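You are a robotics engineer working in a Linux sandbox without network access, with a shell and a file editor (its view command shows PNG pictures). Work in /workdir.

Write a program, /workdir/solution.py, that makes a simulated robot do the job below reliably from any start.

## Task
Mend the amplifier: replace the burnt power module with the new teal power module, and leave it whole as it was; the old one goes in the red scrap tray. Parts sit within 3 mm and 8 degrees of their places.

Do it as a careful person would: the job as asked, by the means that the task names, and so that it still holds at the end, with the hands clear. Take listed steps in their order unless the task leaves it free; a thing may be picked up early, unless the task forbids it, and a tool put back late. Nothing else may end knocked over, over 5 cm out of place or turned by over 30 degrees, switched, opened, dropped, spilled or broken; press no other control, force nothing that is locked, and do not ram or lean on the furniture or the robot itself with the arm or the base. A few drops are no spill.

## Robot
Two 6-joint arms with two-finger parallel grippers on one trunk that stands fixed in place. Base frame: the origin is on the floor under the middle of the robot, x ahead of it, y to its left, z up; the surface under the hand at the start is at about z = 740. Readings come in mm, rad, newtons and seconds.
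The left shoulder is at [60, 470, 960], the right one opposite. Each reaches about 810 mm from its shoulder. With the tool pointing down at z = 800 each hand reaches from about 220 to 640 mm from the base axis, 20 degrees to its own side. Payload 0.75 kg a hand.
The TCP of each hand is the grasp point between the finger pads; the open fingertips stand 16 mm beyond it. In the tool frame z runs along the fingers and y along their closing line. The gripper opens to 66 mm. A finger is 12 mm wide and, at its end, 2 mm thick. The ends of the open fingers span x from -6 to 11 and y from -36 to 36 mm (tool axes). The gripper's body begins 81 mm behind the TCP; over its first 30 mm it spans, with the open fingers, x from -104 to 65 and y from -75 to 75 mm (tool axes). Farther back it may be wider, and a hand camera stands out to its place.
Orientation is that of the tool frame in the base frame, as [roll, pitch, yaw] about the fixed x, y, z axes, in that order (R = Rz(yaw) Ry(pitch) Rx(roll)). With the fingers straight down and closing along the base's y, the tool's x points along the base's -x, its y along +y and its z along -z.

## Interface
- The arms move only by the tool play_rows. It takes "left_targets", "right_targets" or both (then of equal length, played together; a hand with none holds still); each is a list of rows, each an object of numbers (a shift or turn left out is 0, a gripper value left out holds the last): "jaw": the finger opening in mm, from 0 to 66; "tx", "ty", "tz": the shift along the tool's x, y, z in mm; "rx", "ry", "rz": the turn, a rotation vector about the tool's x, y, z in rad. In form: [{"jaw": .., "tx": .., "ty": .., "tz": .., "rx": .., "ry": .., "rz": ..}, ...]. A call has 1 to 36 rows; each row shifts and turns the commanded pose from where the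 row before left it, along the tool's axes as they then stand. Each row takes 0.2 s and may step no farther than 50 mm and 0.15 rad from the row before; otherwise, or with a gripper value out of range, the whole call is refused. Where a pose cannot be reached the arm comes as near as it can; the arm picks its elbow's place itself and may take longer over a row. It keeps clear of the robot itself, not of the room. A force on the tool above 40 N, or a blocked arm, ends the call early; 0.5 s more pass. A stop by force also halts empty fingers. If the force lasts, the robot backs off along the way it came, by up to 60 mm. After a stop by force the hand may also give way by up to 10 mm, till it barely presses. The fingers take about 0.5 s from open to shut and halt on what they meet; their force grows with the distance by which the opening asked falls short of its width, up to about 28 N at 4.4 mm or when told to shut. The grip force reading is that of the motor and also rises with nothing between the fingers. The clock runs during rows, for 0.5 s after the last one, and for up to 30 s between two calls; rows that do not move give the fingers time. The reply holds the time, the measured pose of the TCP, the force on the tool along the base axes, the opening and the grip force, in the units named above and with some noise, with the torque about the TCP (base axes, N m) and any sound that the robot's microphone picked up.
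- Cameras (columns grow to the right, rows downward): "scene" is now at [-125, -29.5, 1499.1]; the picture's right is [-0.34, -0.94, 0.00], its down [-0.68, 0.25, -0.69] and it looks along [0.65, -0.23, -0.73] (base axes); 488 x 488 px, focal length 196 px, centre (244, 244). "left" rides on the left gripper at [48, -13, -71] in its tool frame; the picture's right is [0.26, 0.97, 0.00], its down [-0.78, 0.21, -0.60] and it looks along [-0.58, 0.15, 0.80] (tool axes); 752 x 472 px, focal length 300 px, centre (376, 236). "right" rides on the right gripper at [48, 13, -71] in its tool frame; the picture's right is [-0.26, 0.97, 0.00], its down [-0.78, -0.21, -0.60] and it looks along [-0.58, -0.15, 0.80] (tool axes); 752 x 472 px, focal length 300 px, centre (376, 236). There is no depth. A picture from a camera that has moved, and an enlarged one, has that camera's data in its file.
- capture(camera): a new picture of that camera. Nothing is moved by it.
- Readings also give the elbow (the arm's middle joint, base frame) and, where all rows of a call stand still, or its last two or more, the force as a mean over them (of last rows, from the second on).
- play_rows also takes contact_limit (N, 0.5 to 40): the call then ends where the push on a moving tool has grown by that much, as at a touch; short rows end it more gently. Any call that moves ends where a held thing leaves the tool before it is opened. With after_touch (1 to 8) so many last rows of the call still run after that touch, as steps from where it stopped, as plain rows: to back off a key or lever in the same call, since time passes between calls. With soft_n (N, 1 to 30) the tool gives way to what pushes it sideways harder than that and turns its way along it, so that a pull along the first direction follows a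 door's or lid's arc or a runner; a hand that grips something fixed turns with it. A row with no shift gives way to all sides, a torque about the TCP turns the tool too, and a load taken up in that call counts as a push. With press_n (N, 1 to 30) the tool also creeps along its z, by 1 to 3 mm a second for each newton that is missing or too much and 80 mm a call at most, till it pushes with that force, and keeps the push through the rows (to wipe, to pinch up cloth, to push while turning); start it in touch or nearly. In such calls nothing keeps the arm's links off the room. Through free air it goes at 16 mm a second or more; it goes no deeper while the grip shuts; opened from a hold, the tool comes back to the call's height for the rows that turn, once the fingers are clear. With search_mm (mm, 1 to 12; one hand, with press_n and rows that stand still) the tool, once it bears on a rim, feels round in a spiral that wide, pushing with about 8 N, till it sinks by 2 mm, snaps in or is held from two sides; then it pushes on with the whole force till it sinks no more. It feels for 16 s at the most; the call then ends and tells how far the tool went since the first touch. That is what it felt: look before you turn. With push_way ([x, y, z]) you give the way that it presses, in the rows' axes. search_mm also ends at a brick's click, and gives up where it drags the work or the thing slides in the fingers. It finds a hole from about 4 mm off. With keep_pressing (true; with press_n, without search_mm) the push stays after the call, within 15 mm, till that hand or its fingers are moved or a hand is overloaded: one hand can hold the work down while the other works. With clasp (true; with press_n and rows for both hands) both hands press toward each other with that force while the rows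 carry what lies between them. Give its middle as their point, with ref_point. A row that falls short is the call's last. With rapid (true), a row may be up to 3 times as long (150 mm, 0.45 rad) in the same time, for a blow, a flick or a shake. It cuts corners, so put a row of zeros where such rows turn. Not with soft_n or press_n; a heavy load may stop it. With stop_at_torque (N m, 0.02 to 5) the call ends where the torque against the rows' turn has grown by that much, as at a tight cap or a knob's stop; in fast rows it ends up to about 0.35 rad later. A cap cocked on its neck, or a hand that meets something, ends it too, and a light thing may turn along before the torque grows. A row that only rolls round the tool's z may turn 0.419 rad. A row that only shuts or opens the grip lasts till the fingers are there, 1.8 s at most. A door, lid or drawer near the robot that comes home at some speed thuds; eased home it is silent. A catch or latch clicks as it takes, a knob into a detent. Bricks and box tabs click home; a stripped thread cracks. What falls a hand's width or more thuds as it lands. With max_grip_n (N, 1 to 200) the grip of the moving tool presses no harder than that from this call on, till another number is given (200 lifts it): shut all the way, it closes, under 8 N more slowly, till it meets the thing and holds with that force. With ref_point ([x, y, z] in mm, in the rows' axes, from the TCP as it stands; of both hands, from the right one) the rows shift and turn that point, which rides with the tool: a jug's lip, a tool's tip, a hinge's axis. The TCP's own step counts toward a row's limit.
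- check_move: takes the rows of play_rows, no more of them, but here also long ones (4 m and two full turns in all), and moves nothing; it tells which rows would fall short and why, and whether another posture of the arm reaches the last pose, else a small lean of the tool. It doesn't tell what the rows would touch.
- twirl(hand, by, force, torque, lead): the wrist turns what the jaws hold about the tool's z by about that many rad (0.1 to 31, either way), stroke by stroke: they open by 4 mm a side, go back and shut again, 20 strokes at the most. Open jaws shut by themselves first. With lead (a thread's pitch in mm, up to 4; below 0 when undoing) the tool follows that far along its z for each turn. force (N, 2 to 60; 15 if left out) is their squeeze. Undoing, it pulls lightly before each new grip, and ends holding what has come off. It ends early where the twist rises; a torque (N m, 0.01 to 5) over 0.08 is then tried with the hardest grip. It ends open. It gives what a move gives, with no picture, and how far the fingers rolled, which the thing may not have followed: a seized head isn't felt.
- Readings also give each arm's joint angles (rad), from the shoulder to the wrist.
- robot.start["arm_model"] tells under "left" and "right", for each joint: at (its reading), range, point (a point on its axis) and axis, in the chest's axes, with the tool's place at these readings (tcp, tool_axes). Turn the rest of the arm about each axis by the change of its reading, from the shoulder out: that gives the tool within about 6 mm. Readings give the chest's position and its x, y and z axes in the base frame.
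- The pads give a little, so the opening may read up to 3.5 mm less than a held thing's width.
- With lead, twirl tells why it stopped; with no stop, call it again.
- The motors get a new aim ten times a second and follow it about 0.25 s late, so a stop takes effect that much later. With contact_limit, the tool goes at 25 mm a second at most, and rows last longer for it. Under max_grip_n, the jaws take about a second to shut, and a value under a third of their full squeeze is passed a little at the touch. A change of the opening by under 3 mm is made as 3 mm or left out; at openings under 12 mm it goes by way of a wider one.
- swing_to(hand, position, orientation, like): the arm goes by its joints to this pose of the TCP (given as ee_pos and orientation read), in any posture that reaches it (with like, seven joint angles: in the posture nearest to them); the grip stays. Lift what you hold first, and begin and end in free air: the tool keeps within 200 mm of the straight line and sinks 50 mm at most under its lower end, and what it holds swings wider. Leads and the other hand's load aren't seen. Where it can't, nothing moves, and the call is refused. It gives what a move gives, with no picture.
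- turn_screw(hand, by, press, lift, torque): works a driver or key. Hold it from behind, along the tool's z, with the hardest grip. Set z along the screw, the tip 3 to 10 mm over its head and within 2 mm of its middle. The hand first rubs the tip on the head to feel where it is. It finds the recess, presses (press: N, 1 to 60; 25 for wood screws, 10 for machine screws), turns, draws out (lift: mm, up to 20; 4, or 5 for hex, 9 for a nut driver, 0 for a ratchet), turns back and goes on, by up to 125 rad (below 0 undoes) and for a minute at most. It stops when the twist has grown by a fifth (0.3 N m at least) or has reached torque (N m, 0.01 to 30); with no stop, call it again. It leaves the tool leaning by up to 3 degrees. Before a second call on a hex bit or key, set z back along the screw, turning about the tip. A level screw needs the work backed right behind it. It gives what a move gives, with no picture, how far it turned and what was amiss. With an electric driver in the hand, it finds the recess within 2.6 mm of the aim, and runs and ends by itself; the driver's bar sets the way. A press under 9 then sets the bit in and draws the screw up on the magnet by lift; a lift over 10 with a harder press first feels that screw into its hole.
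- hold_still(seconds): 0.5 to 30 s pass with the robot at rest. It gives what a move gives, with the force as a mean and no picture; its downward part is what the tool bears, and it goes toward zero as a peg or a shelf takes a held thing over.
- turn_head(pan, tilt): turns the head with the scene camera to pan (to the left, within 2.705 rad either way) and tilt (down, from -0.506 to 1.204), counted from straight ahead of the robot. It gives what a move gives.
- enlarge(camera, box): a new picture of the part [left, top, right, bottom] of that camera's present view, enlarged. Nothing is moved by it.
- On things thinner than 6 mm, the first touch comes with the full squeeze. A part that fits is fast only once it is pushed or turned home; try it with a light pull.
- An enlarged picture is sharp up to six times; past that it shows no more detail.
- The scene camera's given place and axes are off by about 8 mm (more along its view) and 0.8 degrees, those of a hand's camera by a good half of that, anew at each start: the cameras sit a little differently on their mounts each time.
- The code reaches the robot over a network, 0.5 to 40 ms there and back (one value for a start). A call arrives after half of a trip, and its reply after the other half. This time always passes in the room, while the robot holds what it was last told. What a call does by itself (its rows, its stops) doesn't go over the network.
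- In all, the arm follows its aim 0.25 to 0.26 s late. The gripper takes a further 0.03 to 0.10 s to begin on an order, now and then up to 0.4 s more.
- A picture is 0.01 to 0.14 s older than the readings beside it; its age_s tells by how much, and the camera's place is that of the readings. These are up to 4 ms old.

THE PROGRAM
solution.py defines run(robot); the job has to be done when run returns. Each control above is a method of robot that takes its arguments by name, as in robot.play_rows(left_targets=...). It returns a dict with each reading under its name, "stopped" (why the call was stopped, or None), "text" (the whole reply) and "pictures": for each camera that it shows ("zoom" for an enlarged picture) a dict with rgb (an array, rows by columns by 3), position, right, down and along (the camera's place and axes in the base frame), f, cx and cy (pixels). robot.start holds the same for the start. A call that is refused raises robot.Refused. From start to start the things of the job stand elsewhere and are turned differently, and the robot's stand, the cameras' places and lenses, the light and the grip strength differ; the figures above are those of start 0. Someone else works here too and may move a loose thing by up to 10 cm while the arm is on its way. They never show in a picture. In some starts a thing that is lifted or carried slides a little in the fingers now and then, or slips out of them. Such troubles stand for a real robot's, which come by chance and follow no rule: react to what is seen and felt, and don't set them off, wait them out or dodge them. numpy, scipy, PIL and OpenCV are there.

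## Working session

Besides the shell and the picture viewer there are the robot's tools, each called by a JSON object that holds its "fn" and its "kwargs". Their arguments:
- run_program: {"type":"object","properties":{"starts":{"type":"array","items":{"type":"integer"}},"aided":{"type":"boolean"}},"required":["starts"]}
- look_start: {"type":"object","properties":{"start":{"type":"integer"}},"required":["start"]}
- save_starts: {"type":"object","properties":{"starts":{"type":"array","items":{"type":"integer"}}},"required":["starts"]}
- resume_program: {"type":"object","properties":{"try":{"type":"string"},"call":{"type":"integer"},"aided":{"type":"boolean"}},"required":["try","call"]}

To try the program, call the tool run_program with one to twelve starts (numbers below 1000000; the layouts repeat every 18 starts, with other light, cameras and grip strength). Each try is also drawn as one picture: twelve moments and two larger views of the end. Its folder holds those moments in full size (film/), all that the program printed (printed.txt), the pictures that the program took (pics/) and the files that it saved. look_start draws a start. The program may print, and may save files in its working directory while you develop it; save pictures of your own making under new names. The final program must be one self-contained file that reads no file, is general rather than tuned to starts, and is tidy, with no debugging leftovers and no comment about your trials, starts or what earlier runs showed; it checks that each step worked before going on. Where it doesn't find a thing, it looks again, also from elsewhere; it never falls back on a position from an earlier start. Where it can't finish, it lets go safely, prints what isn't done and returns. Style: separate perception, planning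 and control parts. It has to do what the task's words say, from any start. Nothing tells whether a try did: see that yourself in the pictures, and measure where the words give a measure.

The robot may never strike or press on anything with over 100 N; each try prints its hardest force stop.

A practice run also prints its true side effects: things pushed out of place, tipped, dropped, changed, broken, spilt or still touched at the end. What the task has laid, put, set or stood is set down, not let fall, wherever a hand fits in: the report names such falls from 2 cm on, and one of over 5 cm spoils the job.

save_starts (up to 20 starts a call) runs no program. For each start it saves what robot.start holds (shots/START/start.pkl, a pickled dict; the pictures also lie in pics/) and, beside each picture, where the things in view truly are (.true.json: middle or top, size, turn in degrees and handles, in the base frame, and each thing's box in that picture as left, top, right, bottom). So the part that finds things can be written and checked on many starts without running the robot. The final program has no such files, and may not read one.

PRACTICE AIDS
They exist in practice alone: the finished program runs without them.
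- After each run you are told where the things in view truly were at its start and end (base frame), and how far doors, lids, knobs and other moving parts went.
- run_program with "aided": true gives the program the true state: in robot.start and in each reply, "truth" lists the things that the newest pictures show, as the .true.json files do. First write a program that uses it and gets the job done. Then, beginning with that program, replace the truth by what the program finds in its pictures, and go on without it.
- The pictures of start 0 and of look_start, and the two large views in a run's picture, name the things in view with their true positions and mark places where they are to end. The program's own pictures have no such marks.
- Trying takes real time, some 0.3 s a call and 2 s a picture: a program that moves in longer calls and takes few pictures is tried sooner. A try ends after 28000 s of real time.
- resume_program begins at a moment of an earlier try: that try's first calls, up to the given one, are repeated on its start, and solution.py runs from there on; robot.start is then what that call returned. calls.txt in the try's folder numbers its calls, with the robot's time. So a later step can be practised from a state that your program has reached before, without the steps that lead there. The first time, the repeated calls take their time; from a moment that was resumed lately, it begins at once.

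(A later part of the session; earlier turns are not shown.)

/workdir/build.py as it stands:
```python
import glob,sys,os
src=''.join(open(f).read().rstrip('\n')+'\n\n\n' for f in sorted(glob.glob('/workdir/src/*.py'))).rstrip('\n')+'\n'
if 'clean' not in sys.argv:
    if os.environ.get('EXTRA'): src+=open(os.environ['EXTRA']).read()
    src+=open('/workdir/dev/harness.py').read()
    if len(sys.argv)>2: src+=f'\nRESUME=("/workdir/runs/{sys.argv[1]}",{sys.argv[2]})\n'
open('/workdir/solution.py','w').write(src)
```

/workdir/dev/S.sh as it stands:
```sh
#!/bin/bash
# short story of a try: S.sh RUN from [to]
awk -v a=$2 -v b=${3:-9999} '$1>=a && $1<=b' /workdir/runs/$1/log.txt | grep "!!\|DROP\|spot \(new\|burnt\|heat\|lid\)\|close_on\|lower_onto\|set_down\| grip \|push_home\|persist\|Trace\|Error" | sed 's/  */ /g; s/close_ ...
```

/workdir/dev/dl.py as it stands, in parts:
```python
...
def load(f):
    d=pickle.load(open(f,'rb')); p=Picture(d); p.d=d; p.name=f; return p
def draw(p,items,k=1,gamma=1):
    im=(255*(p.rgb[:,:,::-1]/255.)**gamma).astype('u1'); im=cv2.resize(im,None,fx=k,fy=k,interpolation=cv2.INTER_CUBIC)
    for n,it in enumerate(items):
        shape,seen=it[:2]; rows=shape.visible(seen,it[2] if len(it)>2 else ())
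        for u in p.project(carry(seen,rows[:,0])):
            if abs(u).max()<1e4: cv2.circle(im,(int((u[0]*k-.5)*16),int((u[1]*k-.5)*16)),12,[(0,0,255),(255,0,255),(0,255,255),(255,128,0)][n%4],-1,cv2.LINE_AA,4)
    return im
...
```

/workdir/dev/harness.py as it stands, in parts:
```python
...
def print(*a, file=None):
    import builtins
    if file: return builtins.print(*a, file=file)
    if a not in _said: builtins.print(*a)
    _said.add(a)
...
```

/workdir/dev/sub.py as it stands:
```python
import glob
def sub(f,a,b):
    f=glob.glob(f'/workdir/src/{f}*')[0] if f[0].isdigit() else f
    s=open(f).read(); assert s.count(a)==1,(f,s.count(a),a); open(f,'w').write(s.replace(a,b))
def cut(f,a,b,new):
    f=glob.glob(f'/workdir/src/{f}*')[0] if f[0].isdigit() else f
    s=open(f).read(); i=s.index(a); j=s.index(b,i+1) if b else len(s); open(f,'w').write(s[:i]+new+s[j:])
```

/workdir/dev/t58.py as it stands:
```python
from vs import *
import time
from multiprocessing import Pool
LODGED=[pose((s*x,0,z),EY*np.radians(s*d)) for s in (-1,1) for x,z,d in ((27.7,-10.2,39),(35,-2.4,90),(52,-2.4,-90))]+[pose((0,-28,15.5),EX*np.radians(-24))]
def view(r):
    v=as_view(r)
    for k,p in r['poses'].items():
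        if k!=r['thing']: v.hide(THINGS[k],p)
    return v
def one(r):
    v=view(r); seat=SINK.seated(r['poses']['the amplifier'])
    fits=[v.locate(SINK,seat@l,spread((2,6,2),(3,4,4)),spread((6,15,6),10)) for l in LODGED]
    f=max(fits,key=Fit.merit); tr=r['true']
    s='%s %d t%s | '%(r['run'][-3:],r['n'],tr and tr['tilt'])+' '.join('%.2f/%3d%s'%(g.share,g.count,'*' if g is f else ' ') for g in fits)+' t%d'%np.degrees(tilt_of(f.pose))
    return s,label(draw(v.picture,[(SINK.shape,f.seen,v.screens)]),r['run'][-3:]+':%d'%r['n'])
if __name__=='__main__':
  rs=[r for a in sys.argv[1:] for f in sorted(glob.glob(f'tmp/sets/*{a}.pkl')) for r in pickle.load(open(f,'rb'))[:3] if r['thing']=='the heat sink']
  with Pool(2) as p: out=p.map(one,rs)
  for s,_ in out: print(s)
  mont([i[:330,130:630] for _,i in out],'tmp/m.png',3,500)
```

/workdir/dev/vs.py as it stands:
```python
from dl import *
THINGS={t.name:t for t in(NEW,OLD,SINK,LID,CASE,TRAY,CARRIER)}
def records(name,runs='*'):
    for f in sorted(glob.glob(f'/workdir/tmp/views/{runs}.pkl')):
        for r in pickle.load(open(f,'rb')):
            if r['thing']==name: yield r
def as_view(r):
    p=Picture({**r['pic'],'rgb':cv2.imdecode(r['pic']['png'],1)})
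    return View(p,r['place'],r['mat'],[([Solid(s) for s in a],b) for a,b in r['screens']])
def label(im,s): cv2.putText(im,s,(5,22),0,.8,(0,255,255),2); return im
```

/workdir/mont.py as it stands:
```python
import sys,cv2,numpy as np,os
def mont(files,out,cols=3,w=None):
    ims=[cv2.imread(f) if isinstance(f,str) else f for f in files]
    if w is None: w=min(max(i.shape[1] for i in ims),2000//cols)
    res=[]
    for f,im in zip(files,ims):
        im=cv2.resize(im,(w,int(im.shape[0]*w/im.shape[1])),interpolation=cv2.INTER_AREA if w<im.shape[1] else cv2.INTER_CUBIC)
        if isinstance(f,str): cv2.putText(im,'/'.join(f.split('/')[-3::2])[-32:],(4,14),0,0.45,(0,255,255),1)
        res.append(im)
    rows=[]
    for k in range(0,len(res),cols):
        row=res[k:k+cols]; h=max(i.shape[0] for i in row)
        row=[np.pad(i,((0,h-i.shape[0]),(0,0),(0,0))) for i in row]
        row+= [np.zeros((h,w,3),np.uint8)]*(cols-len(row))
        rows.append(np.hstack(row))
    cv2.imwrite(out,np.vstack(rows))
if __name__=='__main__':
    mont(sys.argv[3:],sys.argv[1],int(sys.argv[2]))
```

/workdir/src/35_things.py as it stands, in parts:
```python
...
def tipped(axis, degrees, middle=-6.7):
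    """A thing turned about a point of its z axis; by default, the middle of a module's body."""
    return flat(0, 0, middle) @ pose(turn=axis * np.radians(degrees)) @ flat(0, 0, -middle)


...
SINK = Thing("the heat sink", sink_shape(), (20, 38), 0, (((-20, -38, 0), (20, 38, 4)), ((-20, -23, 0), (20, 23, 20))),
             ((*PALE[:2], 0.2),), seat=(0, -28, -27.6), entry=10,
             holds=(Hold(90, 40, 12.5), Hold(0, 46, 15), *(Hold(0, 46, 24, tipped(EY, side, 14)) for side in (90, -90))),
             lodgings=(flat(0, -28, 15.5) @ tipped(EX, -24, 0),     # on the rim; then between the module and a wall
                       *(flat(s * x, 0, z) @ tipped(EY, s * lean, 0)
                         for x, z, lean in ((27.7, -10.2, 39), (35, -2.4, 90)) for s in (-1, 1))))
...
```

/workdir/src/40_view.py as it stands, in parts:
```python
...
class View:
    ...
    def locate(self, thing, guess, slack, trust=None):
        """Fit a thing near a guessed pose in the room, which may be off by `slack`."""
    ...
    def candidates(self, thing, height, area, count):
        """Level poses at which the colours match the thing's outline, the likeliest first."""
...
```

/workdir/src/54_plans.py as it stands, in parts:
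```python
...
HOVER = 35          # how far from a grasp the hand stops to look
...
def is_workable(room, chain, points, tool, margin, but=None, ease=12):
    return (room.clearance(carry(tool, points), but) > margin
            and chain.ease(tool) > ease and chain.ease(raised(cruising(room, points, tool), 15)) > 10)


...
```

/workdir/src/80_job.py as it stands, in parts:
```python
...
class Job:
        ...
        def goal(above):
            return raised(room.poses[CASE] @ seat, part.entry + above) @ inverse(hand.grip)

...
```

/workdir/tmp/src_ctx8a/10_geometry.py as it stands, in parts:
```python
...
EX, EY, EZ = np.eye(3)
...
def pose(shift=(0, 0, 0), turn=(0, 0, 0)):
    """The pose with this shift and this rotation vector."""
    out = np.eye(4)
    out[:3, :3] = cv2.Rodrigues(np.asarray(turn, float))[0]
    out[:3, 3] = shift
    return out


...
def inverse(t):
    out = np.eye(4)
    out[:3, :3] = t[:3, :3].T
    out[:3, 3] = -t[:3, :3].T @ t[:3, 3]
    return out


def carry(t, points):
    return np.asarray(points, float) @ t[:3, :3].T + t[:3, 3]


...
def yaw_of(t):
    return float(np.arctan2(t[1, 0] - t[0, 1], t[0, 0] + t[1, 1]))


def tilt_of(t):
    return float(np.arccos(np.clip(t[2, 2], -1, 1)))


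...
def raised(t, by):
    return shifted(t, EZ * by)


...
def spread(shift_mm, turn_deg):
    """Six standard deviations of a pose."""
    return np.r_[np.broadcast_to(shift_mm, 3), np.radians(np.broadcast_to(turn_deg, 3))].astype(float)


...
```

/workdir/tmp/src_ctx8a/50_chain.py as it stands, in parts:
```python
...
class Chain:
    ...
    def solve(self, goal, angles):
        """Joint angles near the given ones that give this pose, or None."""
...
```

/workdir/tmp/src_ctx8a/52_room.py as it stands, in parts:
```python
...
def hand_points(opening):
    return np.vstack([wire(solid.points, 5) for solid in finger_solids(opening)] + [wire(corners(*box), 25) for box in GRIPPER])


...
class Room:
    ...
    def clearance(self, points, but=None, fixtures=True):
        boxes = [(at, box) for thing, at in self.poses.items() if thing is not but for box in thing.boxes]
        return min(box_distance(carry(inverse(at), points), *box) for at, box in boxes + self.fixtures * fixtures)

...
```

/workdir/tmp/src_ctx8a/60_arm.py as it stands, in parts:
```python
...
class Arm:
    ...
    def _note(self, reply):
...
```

View /workdir/start0/pics/000_scene.png

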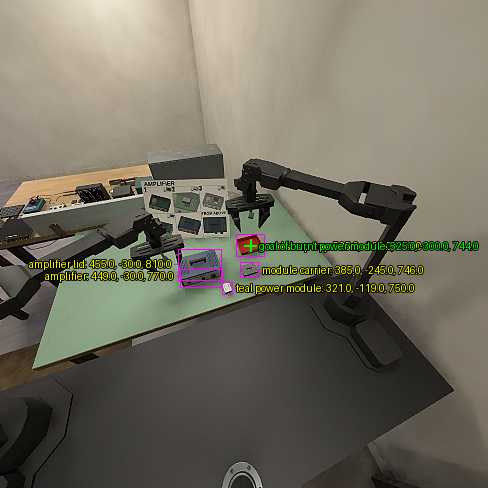

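```bash
cd /workdir; cp -r src tmp/src_ctx9a; cat > tmp/ed.py <<'EOF'
from sub import sub,cut
sub('52','''            ((-500, -900, 0), (170, 900, 833)),         # the robot's platform
''','''            ((-500, -900, 0), (170, 900, 833)),         # the robot's platform
            ((-50, -560, 0), (165, -380, 1050)),        # the arms' bases
            ((-50, 380, 0), (165, 560, 1050)),
''')
sub('54','''        clear = [room.clearance(carry(step, points)) for step in steps]
        if (min(clear) > max(0, min(12, clear[0] - 1, clear[-1] - 1))
                and all(chain.solve(step, chain.at) is not None for step in steps)):
''','''        clear = np.array([room.clearance(carry(step, points)) for step in steps])
        needed = np.minimum(np.clip(clear[-1], 1, 13), np.maximum.accumulate(clear)) - 1    # a tight start may be left
        if np.all(clear > needed) and clear[-1] > 0 and all(chain.solve(step, chain.at) is not None for step in steps):
''')
sub('70','''            tool = at @ inverse(self.grip)
            if (is_workable(self.room, self.chain, hand_points(self.grasp.opening), raised(tool, 4), 2)
''','''            tool = at @ inverse(self.grip)
            ends = raised(tool, 4), tool @ pose((0, 0, -HOVER))
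            if (all(is_workable(self.room, self.chain, hand_points(self.grasp.opening), end, 2) for end in ends)
''')
sub('60','''        self.stopped = reply["stopped"]
''','''        self.stopped = reply["stopped"] or next((key for key in reply if "out of reach" in key), None)
''')
sub('60','''        self._note(self.robot.swing_to(
            hand=self.side, position=goal[:3, 3].tolist(), like=like.tolist(),
            orientation=Rotation.from_matrix(goal[:3, :3]).as_euler("xyz").tolist()))
''','''        with contextlib.suppress(self.robot.Refused):
            self._note(self.robot.swing_to(
                hand=self.side, position=goal[:3, 3].tolist(), like=like.tolist(),
                orientation=Rotation.from_matrix(goal[:3, :3]).as_euler("xyz").tolist()))
''')
EOF
PYTHONPATH=$PYTHONPATH:dev:. python3 tmp/ed.py; cat dev/sets.py dev/t59.py; ls tmp/sets
```

```text
"""all right-hand views (hand empty) in which a part lies in an unusual way after a drop: tmp/sets/RUN.pkl"""
import sys,glob,pickle,os,types,numpy as np
from multiprocessing import Pool
def one(run):
    src=open(f'/workdir/runs/{run}/solution.py').read()
    m=types.ModuleType('sol'); sys.modules['sol']=m; g=m.__dict__; exec(compile(src,'sol','exec'),g)
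    look=m.Eye.look; out=[]; lost=[None]
    def hook(eye,points=None):
        v=look(eye,points); job=m.Dbg.job; n=m.Dbg.tape.n
        if eye.name=='right' and not job.right.held and lost[0]:
            tr=m.Dbg.tape.truth.get(m.TRUE[lost[0][0]],(0,None))
            out.append(dict(run=run,n=n,thing=lost[0][0],event=lost[0][1],guess=lost[0][2],place=v.place,mat=v.mat,zoom=points is not None,screens=[([s.points for s in a],b) for a,b in v.screens],
              true=tr[1] if tr[0]==n else None,pic=list(m.Dbg.tape.tape[n][2]['pictures'].values())[0],poses={k.name:p.copy() for k,p in job.room.poses.items()},
              amp=m.Dbg.tape.truth.get('amplifier lid',(0,None))[1],amptrue=m.Dbg.tape.truth.get('amplifier',(0,None))[1]))
        return v
    m.Eye.look=hook
    rec=m.Job.recover
    def recover(job):
        h=job.right.held if not job.right.is_holding else None
        r=rec(job)
        if h: lost[0]=(h.name,m.Dbg.tape.n,job.room.poses[h].copy())
        return r
    m.Job.recover=recover
    lift=m.Hand.lift
    def l2(h,start): lost[0]=None; return lift(h,start)
    m.Hand.lift=l2
    class Stop:
        Refused=type('Refused',(Exception,),{})
        def __bool__(s): return False
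    import builtins; g['print']=lambda *a,**k: (_ for _ in ()).throw(SystemExit()) if a and a[0]=='sink' else None
    cwd=os.getcwd(); os.chdir('/workdir/tmp')
    try: g['run'](Stop(),f'/workdir/runs/{run}',10**9,'/dev/null')
    except SystemExit as e: pass
    os.chdir(cwd)
    pickle.dump(out,open(f'/workdir/tmp/sets/{run}.pkl','wb')); return len(out)
if __name__=='__main__':
    os.makedirs('/workdir/tmp/sets',exist_ok=True)
    runs=[d[5:] for a in sys.argv[1:] for d in sorted(glob.glob(f'runs/{a}*'))]
    with Pool(os.cpu_count(),maxtasksperchild=1) as p: print(p.map(one,runs,1))
from vs import *
from t58 import view
import time
from multiprocessing import Pool
def one(rs):
    th=THINGS[rs[0]['thing']]; guess=rs[0]['guess']; t=time.time()
    lod=[th.seated(rs[0]['poses']['the amplifier'])@l for l in th.lodgings]
    views=[];fits=[];at=None;s=''
    for r in rs:
        views.append(view(r)); found=views[-1].fits_round(th,guess,lodgings=lod)
        s+=' ['+' '.join('%.2f/%d/t%d'%(f.share,f.count,np.degrees(tilt_of(f.pose))) for f in found[:3])+']'
        if found and is_plain(found[0],guess): at=found[0].pose; s+=' plain'; break
        fits+=found[:3]
    else: at=agreed_pose(th,views,fits)
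    tr=next((r['true'] for r in rs if r['true']),None)
    mid=th.corners.min(0)/2+th.corners.max(0)/2
    return '%s %d %s true %s t%s -> %s %.0fs'%(rs[0]['run'][-3:],rs[0]['n'],th.name[4:8],tr and tr['centre'],tr and tr['tilt'],None if at is None else (carry(at,mid).round().tolist(),round(np.degrees(tilt_of(at)))),time.time()-t)+s
if __name__=='__main__':
  sets=[]
  for a in sys.argv[1:]:
    for f in sorted(glob.glob(f'tmp/sets/{a}*.pkl')):
        rs=pickle.load(open(f,'rb'))
        for e in sorted({r['event'] for r in rs}):
            g=[r for r in rs if r['event']==e and not r['zoom']][:3]
            if g: sets.append(g)
  with Pool(2) as p:
    for s in p.imap(one,sets): print(s,flush=True)
034_start111.pkl
034_start114.pkl
034_start115.pkl
034_start116.pkl
035_start118.pkl
035_start119.pkl
035_start120.pkl
035_start121.pkl
035_start122.pkl
035_start123.pkl
035_start124.pkl
035_start125.pkl
035_start126.pkl
035_start127.pkl
035_start128.pkl
035_start129.pkl
```

```bash
cd /workdir; cat src/20_edges.py src/30_shapes.py
```

```text
# ---------------------------------------------------------------------------
# Perception: fitting edge models to pictures
# ---------------------------------------------------------------------------

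BRIGHT = np.array([1, 1, 1]) / 3.0     # colour steps across an edge, on log(r, g, b)
BLUE = np.array([-0.5, -1.5, 2.0])
RED = np.array([1.0, -1.0, 0.0])
TEAL = np.array([-1.0, 0.5, 0.5])
GREY = np.array([1.5, -3.0, 1.5])
ANY = np.zeros(3)                      # a step either way


class Picture:
    """One camera picture with its lens data."""

    def __init__(self, data):
        self.rgb = np.asarray(data["rgb"])
        self.f, self.centre = float(data["f"]), np.array([data["cx"], data["cy"]], float)
        self.size = np.array(self.rgb.shape[1::-1])
        self.pose = np.eye(4)
        axes = np.column_stack([data["right"], data["down"], data["along"]])
        self.pose[:3, :3] = Rotation.from_matrix(axes).as_matrix()
        self.pose[:3, 3] = data["position"]
        self.plain = self.rgb.astype(np.float32)
        self.log = np.log(self.plain + 20)
        self._blurred = {}

    def blurred(self, sigma):
        if sigma not in self._blurred:
            self._blurred[sigma] = cv2.GaussianBlur(self.log, (0, 0), sigma)
        return self._blurred[sigma]

    def project(self, points):
        return self.centre + self.f * points[..., :2] / np.maximum(points[..., 2:], 1.0)

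    def rays(self, pixels):
        xy = (np.asarray(pixels, float) - self.centre) / self.f
        return np.concatenate([xy, np.ones_like(xy[..., :1])], -1)

    def inside(self, pixels, margin=3):
        return np.all((pixels > margin) & (pixels < self.size - margin), -1)


def sample(image, pixels):
    """The image's values at these places."""
    places = (pixels.reshape(-1, 2) - 0.5).astype(np.float32)
    count = len(places)
    places = np.resize(places, (count // 512 + 1, 512, 2))
    values = cv2.remap(image, places, None, cv2.INTER_LINEAR, borderMode=cv2.BORDER_REPLICATE)
    return values.reshape(-1, *image.shape[2:])[:count].reshape(*pixels.shape[:-1], *image.shape[2:])


class Solid:
    """A convex body that hides what is behind it."""

    def __init__(self, points):
        self.points = np.asarray(points, float)
        self.planes = np.unique(ConvexHull(self.points).equations.round(6), axis=0)

    def hides(self, eye, points):
        at_eye = self.planes[:, :3] @ eye + self.planes[:, 3]
        rate = (points - eye) @ self.planes[:, :3].T
        cross = -at_eye / np.where(np.abs(rate) < 1e-9, 1e-9, rate)
        enter = np.where(rate <= -1e-9, cross, 0).max(1)
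        leave = np.where(rate > -1e-9, cross, 1).min(1)
        return np.maximum(enter, 0) < np.minimum(leave, 1)


def block(low, high):
    return Solid(corners(low, high))


class Shape:
    """A thing as its visible edges: points, each with the edge's direction, the side on which
    its colour step falls, and the way that it has to face the camera, if any.
    Echoes are shifts after which many of the edges match again."""

    def __init__(self, step, echoes=()):
        self.step, self.echoes = step, echoes
        self.data = np.zeros((0, 5, 3))
        self.solids = []

    def _add(self, *columns):
        rows = np.stack(np.broadcast_arrays(*[np.asarray(c, float) for c in columns]), 1)
        self.data = np.concatenate([self.data, rows])

    def line(self, a, b, side, colour, facing=(0, 0, 0)):
        a, b = np.asarray(a, float), np.asarray(b, float)
        count = max(2, round(np.linalg.norm(b - a) / self.step))
        self._add(a + np.outer((np.arange(count) + 0.5) / count, b - a), unit(b - a), side, colour, facing)

    def rectangle(self, half_x, half_y, z, colour, corner=1.0):
        for s in (-1, 1):
            self.line((s * half_x, corner - half_y, z), (s * half_x, half_y - corner, z), s * EX, colour)
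            self.line((corner - half_x, s * half_y, z), (half_x - corner, s * half_y, z), s * EY, colour)

    def circle(self, middle, radius, colour):
        angles = np.linspace(0, 2 * np.pi, max(12, round(2 * np.pi * radius / self.step)), endpoint=False)
        out = np.column_stack([np.cos(angles), np.sin(angles), 0 * angles])
        self._add(middle + radius * out, np.cross(EZ, out), out, colour, (0, 0, 0))

    def visible(self, seen, screens=()):
        """The edge points in view when the thing has the pose `seen` in the camera's frame.
        Screens are (solids, pose in the camera's frame) of other things."""
        to_eye = unit(inverse(seen)[:3, 3] - self.data[:, 0])
        keep = self._turned_to(to_eye) & (carry(seen, self.data[:, 0])[:, 2] > 15)
        rows, points = self.data[keep], (self.data[:, 0] + 0.6 * to_eye)[keep]
        hidden = np.zeros(len(rows), bool)
        for solids, at in [(self.solids, seen), *screens]:
            eye, there = inverse(at)[:3, 3], carry(inverse(at) @ seen, points)
            for solid in solids:
                hidden |= solid.hides(eye, there)
        return rows[~hidden]

    def _turned_to(self, to_eye):
        facing = self.data[:, 4]
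        return (np.sum(facing * to_eye, 1) > 0.08) | ~facing.any(1)


class Outline(Shape):
    """Boxes with bevelled edges as their outlines, from whichever side they are seen."""

    def box(self, low, high, bevel, colour):
        insets = bevel * (1 - np.eye(3))
        faces = [corners(np.add(low, inset), np.subtract(high, inset)) for inset in insets]
        hull = ConvexHull(np.vstack(faces))
        for face, k in np.ndindex(hull.neighbors.shape):
            shown, hidden = hull.equations[[face, hull.neighbors[face, k]], :3]
            a, b = hull.points[np.delete(hull.simplices[face], k)]
            if shown @ hidden < 0.99 and np.linalg.norm(b - a) > 3:
                self.line(a, b, hidden, colour, shown)
        self.solids.append(block(np.add(low, bevel), np.subtract(high, bevel)))

    def _turned_to(self, to_eye):
        return super()._turned_to(to_eye) & (np.sum(self.data[:, 2] * to_eye, 1) < 0)


def project_edges(picture, rows, turn, shift):
    """Places and normals in the picture (towards the falling side), for one pose or many."""
    points, along, side = (rows[:, k] @ np.swapaxes(turn, -1, -2) for k in range(3))
    points = points + shift[..., None, :]
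    ray = points[..., :2] / np.maximum(points[..., 2:], 1.0)
    along, side = (v[..., :2] - ray * v[..., 2:] for v in (along, side))
    normal = unit(np.stack([-along[..., 1], along[..., 0]], -1))
    normal *= np.where(np.sum(normal * side, -1, keepdims=True) < 0, -1, 1)
    return points, picture.centre + picture.f * ray, normal


def step_strength(fall, colour):
    return np.where(colour.any(-1), np.sum(fall * colour, -1), np.abs(fall).max(-1) * 0.7)


def find_edges(picture, pixels, normal, colour, reach):
    """For each model point, how far along its normal the edge lies, and how clear that is."""
    pitch = max(0.5, reach / 12)
    gap = max(2, round(1.0 / pitch))
    steps = np.arange(-round(reach / pitch) - gap - 2, round(reach / pitch) + gap + 3) * pitch
    tangent = normal[:, ::-1] * (1, -1)
    line = pixels[:, None] + steps[None, :, None] * normal[:, None]
    comb = np.stack([line + k * tangent[:, None] for k in (-2, 0, 2)])
    profile = sample(picture.log if pitch < 1 else picture.blurred(round(pitch)), comb).mean(0)
    strength = step_strength(profile[:, :-2 * gap] - profile[:, 2 * gap:], colour[:, None])
    offsets = steps[gap:-gap]
    peak = np.zeros(strength.shape, bool)
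    peak[:, 2:-2] = (strength[:, 2:-2] >= strength[:, 1:-3]) & (strength[:, 2:-2] > strength[:, 3:-1])
    merit = np.tanh(strength / 0.35) * np.exp(-0.5 * (offsets / (0.7 * reach)) ** 2) * peak
    best = np.clip(merit.argmax(1), 2, len(offsets) - 3)
    index = np.arange(len(best))
    clear = np.clip((strength[index, best] - 0.03) / 0.12, 0, 1) * peak[index, best]
    if pitch >= 1:
        return offsets[best], clear
    profile = sample(picture.plain, comb).mean(0)
    fall = profile[:, :-2 * gap] - profile[:, 2 * gap:]
    near = best[:, None] + np.arange(-2, 3)
    height = np.sum(fall[index[:, None], near] * unit(fall[index, best])[:, None], -1)
    slope, bend = height @ (np.arange(-2, 3) / 10), height @ (np.array([2, -1, -2, -1, 2]) / 7)
    return offsets[best] + pitch * np.clip(-slope / np.minimum(bend, -1e-3), -2, 2), clear


class Fit:
    """A pose in the camera's frame, the share of visible model points that lie on an edge, and their number."""

    def __init__(self, seen, share=0.0, count=0):
        self.seen, self.share, self.count = seen, float(share), count

    def merit(self):
        return self.share * np.sqrt(self.count)


def refine(views, seen, prior, sigma, screens=(), reaches=(12, 8, 5, 3, 3)):
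    """Move the pose `seen` till the model lies on the pictures' edges.
    Views are (picture, shape), all taken from one place."""
    share, count = 0.0, 0
    for reach in reaches:
        found = []
        for picture, shape in views:
            rows = shape.visible(seen, screens)
            _, pixels, normal = project_edges(picture, rows, seen[:3, :3], seen[:3, 3])
            keep = picture.inside(pixels, reach + 2)
            if keep.any():
                offset, clear = find_edges(picture, pixels[keep], normal[keep], rows[keep, 3], reach)
                target = (pixels[keep] + offset[:, None] * normal[keep] - picture.centre) / picture.f
                found.append((rows[keep, 0], normal[keep], target, clear, np.full(len(clear), picture.f)))
        if sum(len(part[0]) for part in found) < 12:
            return Fit(seen)
        local, normal, target, clear, focal = map(np.concatenate, zip(*found))
        for _ in range(4):
            points = carry(seen, local)
            ray = points[:, :2] / points[:, 2:]
            miss = focal * np.sum((target - ray) * normal, 1)
            pull = np.column_stack([normal, -np.sum(normal * ray, 1)]) * (focal / points[:, 2])[:, None] @ seen[:3, :3]
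            jacobian = np.hstack([pull, np.cross(local, pull)])
            scale = reach / 4
            weight = clear / (1 + (miss / scale) ** 2) ** 2 / scale ** 2 * min(1.0, 100 / len(miss))
            step = np.linalg.solve(jacobian.T * weight @ jacobian + np.diag(sigma ** -2),
                                   jacobian.T @ (weight * miss) - six(inverse(prior) @ seen) / sigma ** 2)
            seen = seen @ pose(step[:3], step[3:])
        count = len(miss)
        share = np.mean(np.minimum(2 * clear, 1) * (np.abs(miss) < 1.3))
    return Fit(seen, share, count)


def coarse_scores(picture, rows, poses, blur):
    """How well each of many poses lies on the blurred picture's edges."""
    _, pixels, normal = project_edges(picture, rows, poses[:, :3, :3], poses[:, :3, 3])
    image = picture.blurred(blur)
    fall = sample(image, pixels - 1.3 * blur * normal) - sample(image, pixels + 1.3 * blur * normal)
    return np.mean(np.tanh(step_strength(fall, rows[:, 3]) / 0.4) * picture.inside(pixels), 1)


def search(picture, shape, guesses, sigma, screens=(), blur=4, tries=6):
    """The best fit among many guessed poses, of which the first is the likeliest."""
    rows = shape.visible(guesses[0], screens)
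    if len(rows) < 12:
        return Fit(guesses[0])
    rows = rows[np.linspace(0, len(rows) - 1, min(len(rows), 120)).astype(int)]
    scores = coarse_scores(picture, rows, guesses, blur)
    starts = [0, *np.argsort(-scores)[:tries]]
    reaches = (3 * blur, 2 * blur, 5, 3, 3)
    fits = [refine([(picture, shape)], guesses[k], guesses[k], sigma, screens, reaches) for k in starts]
    best = max(fits, key=Fit.merit)
    for echo in shape.echoes * 3:
        guess = best.seen @ pose(echo)
        best = max(best, refine([(picture, shape)], guess, guess, sigma, screens, (5, 3, 3)), key=Fit.merit)
    return best


def scatter(sigma, count):
    """Small random poses with this spread; the first is no change."""
    draws = np.random.default_rng(0).normal(size=(count, 6)) * sigma
    draws[0] = 0
    out = np.tile(np.eye(4), (count, 1, 1))
    out[:, :3, :3] = Rotation.from_rotvec(draws[:, 3:]).as_matrix()
    out[:, :3, 3] = draws[:, :3]
    return out


# ---------------------------------------------------------------------------
# Perception: the shapes of the things
# ---------------------------------------------------------------------------

BODY, PLUG = ((-16, -22, -13.3), (16, 22, -0.3)), ((-4, -11.9, -20.3), (4, 11.9, -13.3))     # of a module


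def finger_shape(opening):
    """The fingers in the tool's frame: their outlines as the hand camera sees them."""
    shape = Shape(1.5)
    for s in (-1, 1):
        tip, ridge, near, far, heel = (np.array([x, s * (y + opening / 2), z]) for x, y, z in (
            (8.55, 3.4, 12.4), (13.4, 13.35, -11), (4.8, 0, 16), (-2.1, 0, 16), (-18.65, 4.6, -30)))
        shape.line(tip, ridge, s * EY + EZ, -BRIGHT)
        shape.line(near, far, -s * EY, -BRIGHT)
        shape.line(far + 0.05 * (heel - far), heel, -s * EY, -BRIGHT)
    return shape


@functools.lru_cache(maxsize=None)
def finger_solids(opening):
    blade = [(8.4, -0.6, 16.6), (8.4, 2.8, 16.6), (-2.7, -0.6, 16.6), (-2.7, 2.8, 16.6),
             (16, 3, -20), (16, 18, -20), (-34, 6.5, -70), (-34, 30, -70), (16, 30, -70), (16, 6.5, -70)]
    knuckle = [(x, y, z) for y in (6, 30) for x, z in ((12, -22), (19, -28), (24, -35), (26, -44), (24, -70), (0, -70))]
    return [Solid([(x, s * (y + opening / 2), z) for x, y, z in part]) for s in (-1, 1) for part in (blade, knuckle)]


def lid_shape():
    """Origin: the middle of the lid's top face."""
    shape = Shape(3)
    for s in (-1, 1):
        shape.line((s * 60, -81, 0), (s * 60, 81, 0), s * EX, BLUE, -s * EX)
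        shape.line((-53, s * 88.1, 0), (53, s * 88.1, 0), s * EY, BLUE, -s * EY)
        shape.line((s * 59.6, -81, 0), (s * 59.6, 81, 0), s * EX, BRIGHT, s * EX)
        shape.line((-53, s * 87.4, 0), (53, s * 87.4, 0), s * EY, BRIGHT, s * EY)
        for k, e in itertools.product(range(6), (-1, 1)):
            y = s * (47.95 + 6 * k)
            shape.line((e * 42.1, y - 0.8, 0.47), (e * 42.1, y + 0.8, 0.47), e * EX, -BRIGHT)
            if k in (0, 5):
                shape.line((-40, y + e * 1.5, 0.47), (40, y + e * 1.5, 0.47), e * EY, -BRIGHT)
        shape.line((s * 7, -32, 22.8), (s * 7, 32, 22.8), s * EX + EZ / 2, -BRIGHT, -s * EX + EZ / 4)
        shape.line((-4.5, s * 35.7, 23.5), (4.5, s * 35.7, 23.5), s * EY, -BRIGHT, -s * EY)
        shape.line((-5, s * 33.9, 0), (5, s * 33.9, 0), s * EY, -BRIGHT, s * EY)
    shape.solids = [block((-6, -35, 15), (6, 35, 22)), block((-5.5, 26, 0), (5.5, 33.5, 15)),
                    block((-5.5, -33.5, 0), (5.5, -26, 15))]
    return shape


def case_shape():
    """The open amplifier. Origin: the middle of its rim."""
    shape = Shape(3)
    for s in (-1, 1):
        shape.line((s * 60, -81, 0), (s * 60, 81, 0), s * EX, BLUE, -s * EX)
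        shape.line((-53, s * 88, 0), (53, s * 88, 0), s * EY, BLUE, -s * EY)
        shape.line((s * 59.75, -81, 0), (s * 59.75, 81, 0), s * EX, ANY, s * EX)
        shape.line((-53, s * 87.65, 0), (53, s * 87.65, 0), s * EY, BRIGHT, s * EY)
        shape.line((s * 57, -80, 0), (s * 57, 80, 0), -s * EX, BRIGHT)
        shape.line((-52, s * 85, 0), (52, s * 85, 0), -s * EY, BRIGHT)
    return shape


def sink_shape():
    """Origin: the middle of the heat sink's underside. It mirrors what is round it."""
    shape = Shape(1.0, echoes=(6.3 * EX, -6.3 * EX))
    for s in (-1, 1):
        side, end = s * EX - EZ, s * EY - EZ
        shape.line((-18.5, s * 38.1, 4), (18.5, s * 38.1, 4), s * EY, ANY)
        shape.line((-18.5, s * 38, 0), (18.5, s * 38, 0), s * EY, ANY, end)
        shape.line((s * 20, -36.5, 0), (s * 20, 36.5, 0), -EZ, ANY, side)
        shape.line((s * 19.85, -21, 20), (s * 19.85, 21, 20), s * EX, ANY, -s * EX)
        shape.line((s * 19.85, -21, 20), (s * 19.85, 21, 20), EZ, ANY, side)
        for e in (-1, 1):
            shape.line((e * 20.05, s * 24, 4), (e * 20.05, s * 36.5, 4), e * EX, ANY)
            shape.line((s * 19.85, e * 23, 5), (s * 19.85, e * 23, 19), e * EY, ANY, side)
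            shape.circle((0, s * 31.1, 2 + 2 * e), 2.7, ANY)
    shape.step = 7
    for s, k in itertools.product((-1, 1), range(-3, 4)):
        shape.line((6.29 * k + s * 0.95, -21, 20), (6.29 * k + s * 0.95, 21, 20), s * EX, ANY, EZ)
    shape.solids = [block((-19.9, -22.9, 4), (19.9, 22.9, 19.5)), block((-19.4, -37.4, 0.6), (19.4, 37.4, 3.4))]
    return shape


def new_module_shape():
    """Origin: the middle of the white label on top."""
    shape = Shape(1.2)
    for s in (-1, 1):
        for colour, way in ((-TEAL, 1), (ANY, -1)):     # at a slant the teal border behind the label is hidden
            shape.line((s * 15, -19.5, 0), (s * 15, 19.5, 0), s * EX, colour, way * (s * EX + 1.2 * EZ))
            shape.line((-13.5, s * 21, 0), (13.5, s * 21, 0), s * EY, colour, way * (s * EY + 1.2 * EZ))
        shape.line((s * 16, -20, -12.3), (s * 16, 20, -12.3), -EZ, TEAL, s * EX)
        shape.line((-14, s * 22, -12.3), (14, s * 22, -12.3), -EZ, TEAL, s * EY)
    return shape


def old_module_shape():
    """Origin: the middle of the scorched label on top."""
    shape = Shape(1.2)
    shape.rectangle(15, 21, 0, BRIGHT, 1.5)
    return shape


def fallen_module_shape(colour):
    """A module seen from the side or from below."""
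    shape = Outline(1.2)
    shape.box(*BODY, 1.0, colour)
    shape.step = 0.7
    shape.box(*PLUG, 0.4, -BRIGHT)
    return shape


def skin_shape():
    """Points on a module's faces, at which its colour is read."""
    shape = Shape(2)
    shape.rectangle(13, 19, 0, ANY)
    shape.rectangle(13, 19, -13.3, ANY)
    shape.rectangle(16, 22, -6, ANY, 14)
    shape.solids = [block(np.add(BODY[0], 0.1), np.subtract(BODY[1], 0.1))]
    return shape


def tray_shape():
    """The tray's outline on the mat. Origin: the middle of its rim."""
    shape = Shape(3)
    for s, (z, near) in itertools.product((-1, 1), ((0, -1), (-25, 1))):
        down = EZ * (z < 0)
        shape.line((s * 50, -48, z), (s * 50, 48, z), s * EX - down, RED, near * s * EX)
        shape.line((-38, s * 60, z), (38, s * 60, z), s * EY - down, RED, near * s * EY)
    return shape


def carrier_shape():
    """Origin: the middle of its top."""
    shape = Shape(3)
    shape.rectangle(28, 35, 0, GREY, 7)
    return shape
```

```bash
cd /workdir; sed -i "s#f'/workdir/runs/{run}',10\*\*9,'/dev/null')#f'/workdir/runs/{run}',int(os.environ.get('UPTO',10**9)),'/dev/null')#; s#def __bool__(s): return False#def __bool__(s): return False\n        def __getattr__(s,n): raise SystemExit()#" dev/sets.py; time UPTO=90 PYTHONPATH=$PYTHONPATH:dev:. python3 dev/sets.py 036_start125 036_start123 036_start124 036_start128 036_start118 036_start119; time PYTHONPATH=$PYTHONPATH:dev:. python3 dev/t59.py 036 035 034 | cut -c1-200 | tee tmp/t59_base.txt
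```

```text
[9, 0, 4, 3, 5, 4]
118 75 heat true [489.0, -61.0, 770.0] t40 -> ([485.0, -57.0, 770.0], 38) 18s [0.85/375/t42 0.73/167/t102] [0.86/398/t38 0.71/230/t91] [0.87/415/t38]
119 80 heat true [385.0, -59.0, 775.0] t34 -> ([387.0, -61.0, 776.0], 35) 15s [0.72/199/t90] [0.83/377/t34 0.80/216/t90 0.70/275/t77] [0.74/410/t40 0.70/415/t41]
124 82 heat true [357.0, -86.0, 797.0] t25 -> ([363.0, -97.0, 798.0], 26) 16s [0.93/204/t25] [1.00/220/t25 0.75/243/t22] [1.00/255/t25 0.70/335/t30]
125 72 heat true [449.0, -150.0, 793.0] t29 -> None 20s [0.74/208/t6] [0.82/160/t62 0.74/142/t1] [0.75/188/t33 0.74/80/t20]
128 85 heat true [408.0, -93.0, 800.0] t27 -> ([423.0, -104.0, 801.0], 28) 21s [0.95/283/t27] [1.00/217/t27 0.81/170/t32] [0.92/223/t27]
118 78 heat true [489.0, -55.0, 770.0] t39 -> ([486.0, -52.0, 770.0], 38) 22s [0.96/312/t38 0.83/379/t42] [0.97/404/t37 0.73/401/t39 0.71/275/t86] [0.93/414/t38 0.81/406/t43]
119 45 lid true [357.0, -117.0, 816.0] t0 -> None 6s [] [] []
119 107 heat true [389.0, -61.0, 771.0] t40 -> ([391.0, -64.0, 771.0], 40) 15s [0.97/323/t39 0.90/396/t41 0.74/277/t84] [0.93/406/t40 0.77/275/t83] [0.97/415/t40]
120 72 heat true [423.0, -209.0, 754.0] t169 -> None 23s [0.75/90/t99] [] [0.79/311/t36 0.77/273/t36 0.72/167/t10]
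121 76 heat true [482.0, -162.0, 750.0] t180 -> None 26s [0.76/246/t55] [0.72/178/t0 0.72/178/t0 0.72/178/t0] [0.75/148/t83]
122 76 heat true [449.0, -51.0, 770.0] t90 -> ([441.0, -39.0, 770.0], 90) 20s [0.95/276/t89] [1.00/275/t89 0.92/281/t33] [0.99/237/t89 0.97/363/t37 0.99/60/t1]
123 86 heat true [422.0, -57.0, 770.0] t39 -> ([421.0, -53.0, 767.0], 38) 29s [0.88/251/t37 0.82/60/t3] [0.77/248/t43 0.76/267/t36 0.71/256/t88] [0.80/261/t37 0.79/279/t33 0.74/278/t39]
124 82 heat true [355.0, -85.0, 797.0] t25 -> ([362.0, -96.0, 797.0], 25) 15s [0.99/204/t24] [1.00/219/t24 0.72/264/t88] [1.00/260/t24 0.73/310/t35]
125 77 heat true [422.0, -161.0, 750.0] t0 -> ([415.0, -147.0, 750.0], 1) 4s [1.00/251/t0] plain
126 71 heat true [421.0, -55.0, 770.0] t38 -> ([416.0, -50.0, 770.0], 40) 21s [0.83/249/t40 0.71/228/t84 0.80/60/t2] [0.78/270/t38 1.00/60/t1] [0.80/279/t39 0.71/250/t53 0.80/79/t5]
127 74 heat true [327.0, -98.0, 750.0] t0 -> None 15s [0.73/246/t75] [0.74/50/t37] []
128 77 heat true [414.0, -81.0, 797.0] t23 -> ([428.0, -92.0, 798.0], 23) 23s [0.71/216/t22] [0.98/217/t23 0.81/262/t36 0.71/211/t85] [0.98/224/t23 0.76/280/t40]
129 81 heat true [456.0, -57.0, 783.0] t0 -> ([456.0, -46.0, 785.0], 0) 3s [0.97/255/t0 1.00/60/t0] plain
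111 70 heat true [421.0, -58.0, 770.0] t38 -> ([420.0, -47.0, 770.0], 37) 18s [0.83/145/t36] [0.82/204/t40 0.78/220/t90 0.75/211/t20] [0.85/199/t39 0.70/233/t94]
111 265 new  true [435.0, -67.0, 761.0] t7 -> ([432.0, -56.0, 763.0], 9) 15s [0.88/159/t6] [0.90/147/t6] [0.84/153/t8 0.80/153/t9 0.74/59/t87]
114 74 heat true [434.0, -137.0, 779.0] t71 -> None 22s [0.75/254/t89] [0.80/136/t8 0.72/331/t34] [0.74/231/t95]
114 174 new  true [383.0, -28.0, 771.0] t90 -> None 19s [0.74/68/t95] [] [0.74/110/t147]
115 214 new  true [497.0, -281.0, 754.0] t180 -> None 24s [] [] []
116 176 new  true [374.0, -188.0, 750.0] t29 -> ([369.0, -178.0, 750.0], 28) 27s [] [0.78/164/t27] [0.78/164/t27]
real	2m52.637s
user	5m24.629s
sys	0m6.261s

real	3m44.633s
user	7m2.429s
sys	0m9.409s
```

```bash
cd /workdir; cat dev/vs.py dev/t58.py | head -60; dev/S.sh 035_start119 36 70;  dev/S.sh 035_start127 70 100
```

```text
from dl import *
THINGS={t.name:t for t in(NEW,OLD,SINK,LID,CASE,TRAY,CARRIER)}
def records(name,runs='*'):
    for f in sorted(glob.glob(f'/workdir/tmp/views/{runs}.pkl')):
        for r in pickle.load(open(f,'rb')):
            if r['thing']==name: yield r
def as_view(r):
    p=Picture({**r['pic'],'rgb':cv2.imdecode(r['pic']['png'],1)})
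    return View(p,r['place'],r['mat'],[([Solid(s) for s in a],b) for a,b in r['screens']])
def label(im,s): cv2.putText(im,s,(5,22),0,.8,(0,255,255),2); return im
from vs import *
import time
from multiprocessing import Pool
LODGED=[pose((s*x,0,z),EY*np.radians(s*d)) for s in (-1,1) for x,z,d in ((27.7,-10.2,39),(35,-2.4,90),(52,-2.4,-90))]+[pose((0,-28,15.5),EX*np.radians(-24))]
def view(r):
    v=as_view(r)
    for k,p in r['poses'].items():
        if k!=r['thing']: v.hide(THINGS[k],p)
    return v
def one(r):
    v=view(r); seat=SINK.seated(r['poses']['the amplifier'])
    fits=[v.locate(SINK,seat@l,spread((2,6,2),(3,4,4)),spread((6,15,6),10)) for l in LODGED]
    f=max(fits,key=Fit.merit); tr=r['true']
    s='%s %d t%s | '%(r['run'][-3:],r['n'],tr and tr['tilt'])+' '.join('%.2f/%3d%s'%(g.share,g.count,'*' if g is f else ' ') for g in fits)+' t%d'%np.degrees(tilt_of(f.pose))
    return s,label(draw(v.picture,[(SINK.shape,f.seen,v.screens)]),r['run'][-3:]+':%d'%r['n'])
if __name__=='__main__':
  rs=[r for a in sys.argv[1:] for f in sorted(glob.glob(f'tmp/sets/*{a}.pkl')) for r in pickle.load(open(f,'rb'))[:3] if r['thing']=='the heat sink']
  with Pool(2) as p: out=p.map(one,rs)
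  for s,_ in out: print(s)
  mont([i[:330,130:630] for _,i in out],'tmp/m.png',3,500)
 37 grip 0.0 -0.1 0.9 0.5 -0.2 -0.0 load [356.1 -34.9 837.4 y-0.2 t0.4] true(354 -32 846 y0 t1)
 39 !! glide Trouble('stopped in row 6 (right hand): the held thing left the tool; the commanded pose is now the measured one')
 45 spot lid None (0.18, 265) 1 true(357 -117 816 y-16 t0)
 47 spot lid None (0.25, 207) 1 true(357 -117 816 y-16 t0)
 51 spot lid [358.4 -119.0 807.5 y-16.3 t0.2] (0.95, 369) 1 true(357 -117 816 y-16 t0)
 51 lid grasp[0.0 2.8 21.5 y90.0 t0.0] w14 o28 True
 54 spot lid [358.6 -119.2 807.5 y-16.3 t0.1] (0.92, 214) 1 true(357 -117 816 y-16 t0)
 58 spot lid [358.3 -119.3 807.2 y-16.2 t0.3] (0.91, 197) 1 true(357 -117 816 y-16 t0)
 61 grip 0.0 -0.3 0.6 0.6 -0.2 0.1 load [356.1 -122.8 840.8 y-16.4 t0.5] true(354 -120 850 y-16 t1)
 64 grip -0.0 -0.3 -8.0 0.6 -0.0 -0.0 load [442.7 -490.3 766.2 y-90.1 t0.4] true(443 -485 776 y-90 t0)
 64 lower_onto [440.0 -490.0 748.4 y-90.0 t0.0]
 78 !! park TypeError("unhashable type: 'list'")
 78 Traceback (most recent call last):
```

```bash
cd /workdir; grep -A14 Traceback runs/035_start119/log.txt | cut -c1-150; cat > dev/t62.py <<'EOF'
from vs import *
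import dl
from t58 import view
import time
rs=[r for r in pickle.load(open('tmp/sets/036_start125.pkl','rb'))][:9]
G=SINK.__class__.__module__
import sys
ims=[]
for r in rs:
    v=view(r); tr=r['true']
    best=None;s=''
    for h in SINK.levels:
      for c in v.candidates(SINK,h,(r['guess'][:2,3]-140,r['guess'][:2,3]+140),5):
        if np.linalg.norm(c[:2,3]-(440,-135))>35: continue
        s+=' c%s'%np.r_[c[:3,3].round(),round(np.degrees(yaw_of(c)))]
        for a in (0,28,-28):
            f=v.locate(SINK,c@tipped(EX,a,15),spread(3,(10,20,10)),spread((10,10,6),30))
            s+=' %.2f/%d/t%d'%(f.share,f.count,np.degrees(tilt_of(f.pose)))
            if best is None or f.rank>best.rank: best=f
    print(r['n'],s)
    ims.append(label(draw(v.picture,[(SINK.shape,best.seen,v.screens)] if best else []),str(r['n'])))
mont([i[:400,100:650] for i in ims[:6]],'tmp/m.png',3,550)
EOF
PYTHONPATH=$PYTHONPATH:dev:. python3 dev/t62.py
```

```text
 111 Traceback (most recent call last):
  File "solution.py", line 1929, in run
    Dbg.job = Job(Dbg.tape); Dbg.job.run()
                             ~~~~~~~~~~~^^
  File "solution.py", line 1523, in run
    while self.steps and self.persist(*self.steps[0]):
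                         ~~~~~~~~~~~~^^^^^^^^^^^^^^^^
  File "solution.py", line 1884, in w
    try: r = fn(*a, **k)
             ~~^^^^^^^^^
  File "solution.py", line 1535, in persist
    if step():
       ~~~~^^
  File "solution.py", line 1516, in <lambda>
    ("take off the heat sink", lambda: self.set_aside(SINK)),
72  c[ 449. -121.  740.  -90.] 0.47/194/t32 0.57/194/t60 0.39/348/t54 c[ 441. -129.  772.    0.] 0.72/287/t21 0.70/303/t32 0.71/221/t13 c[ 436. -159.  772.  -30.] 0.29/223/t48 0.37/363/t64 0.37/256/t50
74  c[ 456. -136.  772.  -30.] 0.62/287/t31 0.54/352/t43 0.53/209/t11
76  c[ 464. -129.  772.    0.] 0.56/363/t30 0.72/354/t32 0.47/406/t70
80  c[ 434. -121.  740.  -90.] 0.42/108/t26 0.46/276/t48 0.30/120/t41 c[ 439. -131.  772.    7.] 0.71/246/t14 0.63/283/t19 0.72/209/t9
82  c[ 469. -119.  740.  -90.] 0.57/220/t36 0.52/243/t78 0.68/182/t40 c[ 454. -134.  772.  -30.] 0.56/213/t4 0.40/261/t45 0.60/214/t37
84  c[ 454. -131.  772.    0.] 0.50/366/t38 0.64/232/t28 0.46/353/t46
86  c[ 451. -124.  772.    0.] 0.53/225/t31 0.56/217/t30 0.51/297/t47
88  c[ 459. -146.  772.  -90.] 0.45/268/t40 0.46/229/t41 0.44/218/t23
90 
```

View /workdir/tmp/m.png

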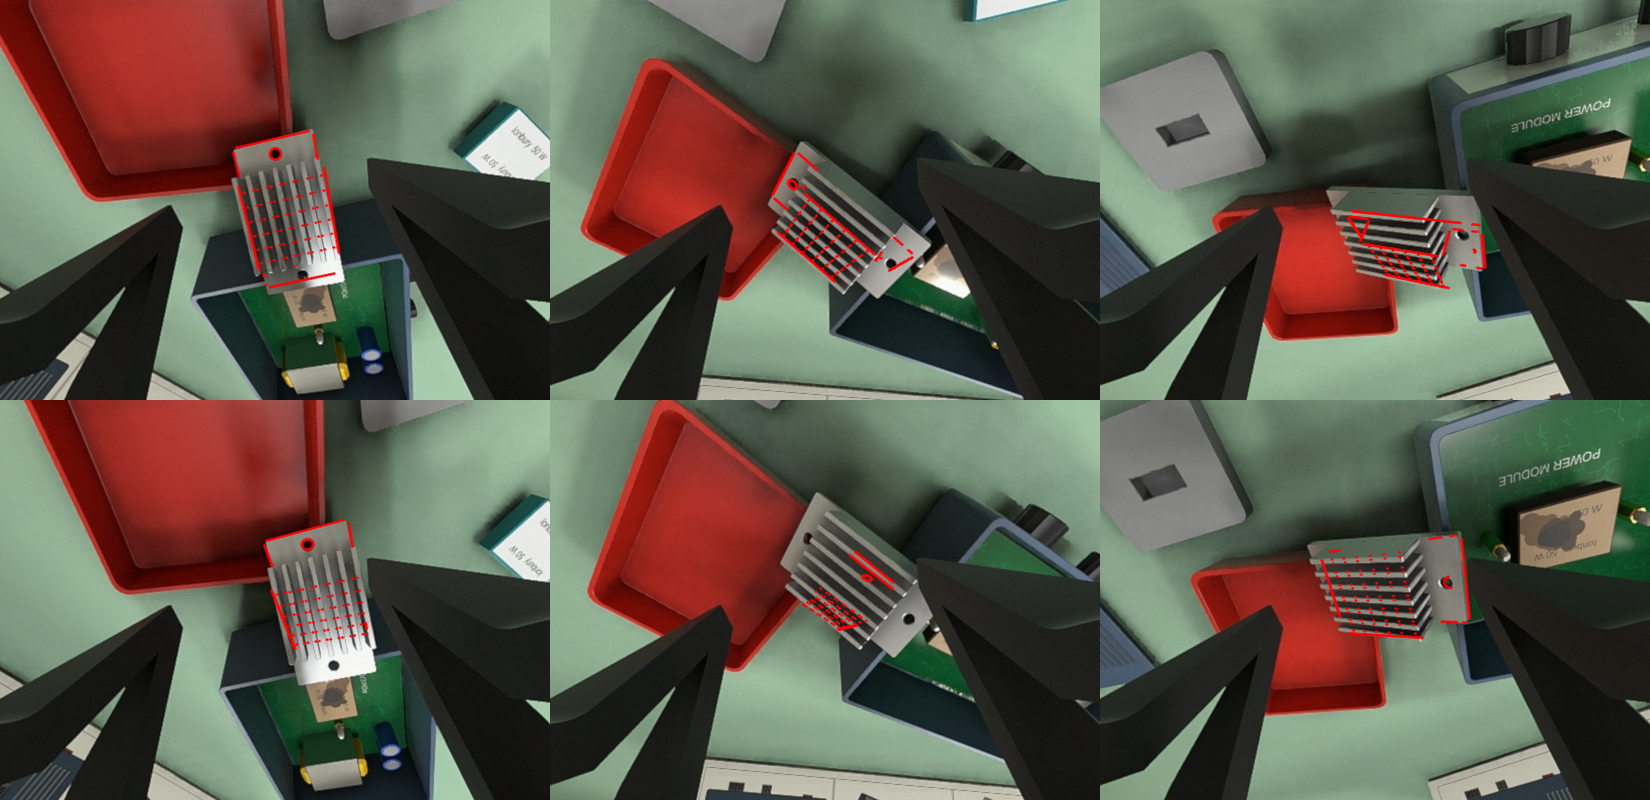

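```bash
cd /workdir; grep -A40 Traceback runs/035_start119/log.txt | tail -14 | cut -c1-150
```

```text
    self.park()
    ~~~~~~~~~^^
  File "solution.py", line 1884, in w
    try: r = fn(*a, **k)
             ~~^^^^^^^^^
  File "solution.py", line 1820, in _drop_park
    print("sink", t["centre"], t["yaw"], t["tilt"])
    ~~~~~^^^^^^^^^^^^^^^^^^^^^^^^^^^^^^^^^^^^^^^^^^
  File "solution.py", line 1905, in print
    if a not in _said: builtins.print(*a)
       ^^^^^^^^^^^^^^
TypeError: unhashable type: 'list'

 111 cpu 46.209052017
```

```bash
cd /workdir; python3 build.py; tail -c 300 solution.py; grep -c "_drop_park" solution.py
```

```text
 source, upto); install()
    try:
        Dbg.job = Job(Dbg.tape); Dbg.job.run()
    except Exception:
        log(traceback.format_exc()); print(traceback.format_exc()[-400:])
    finally:
        if robot: pickle.dump(Dbg.tape.tape, open("tape.pkl", "wb"))
        log("cpu", time.process_time())
0
```

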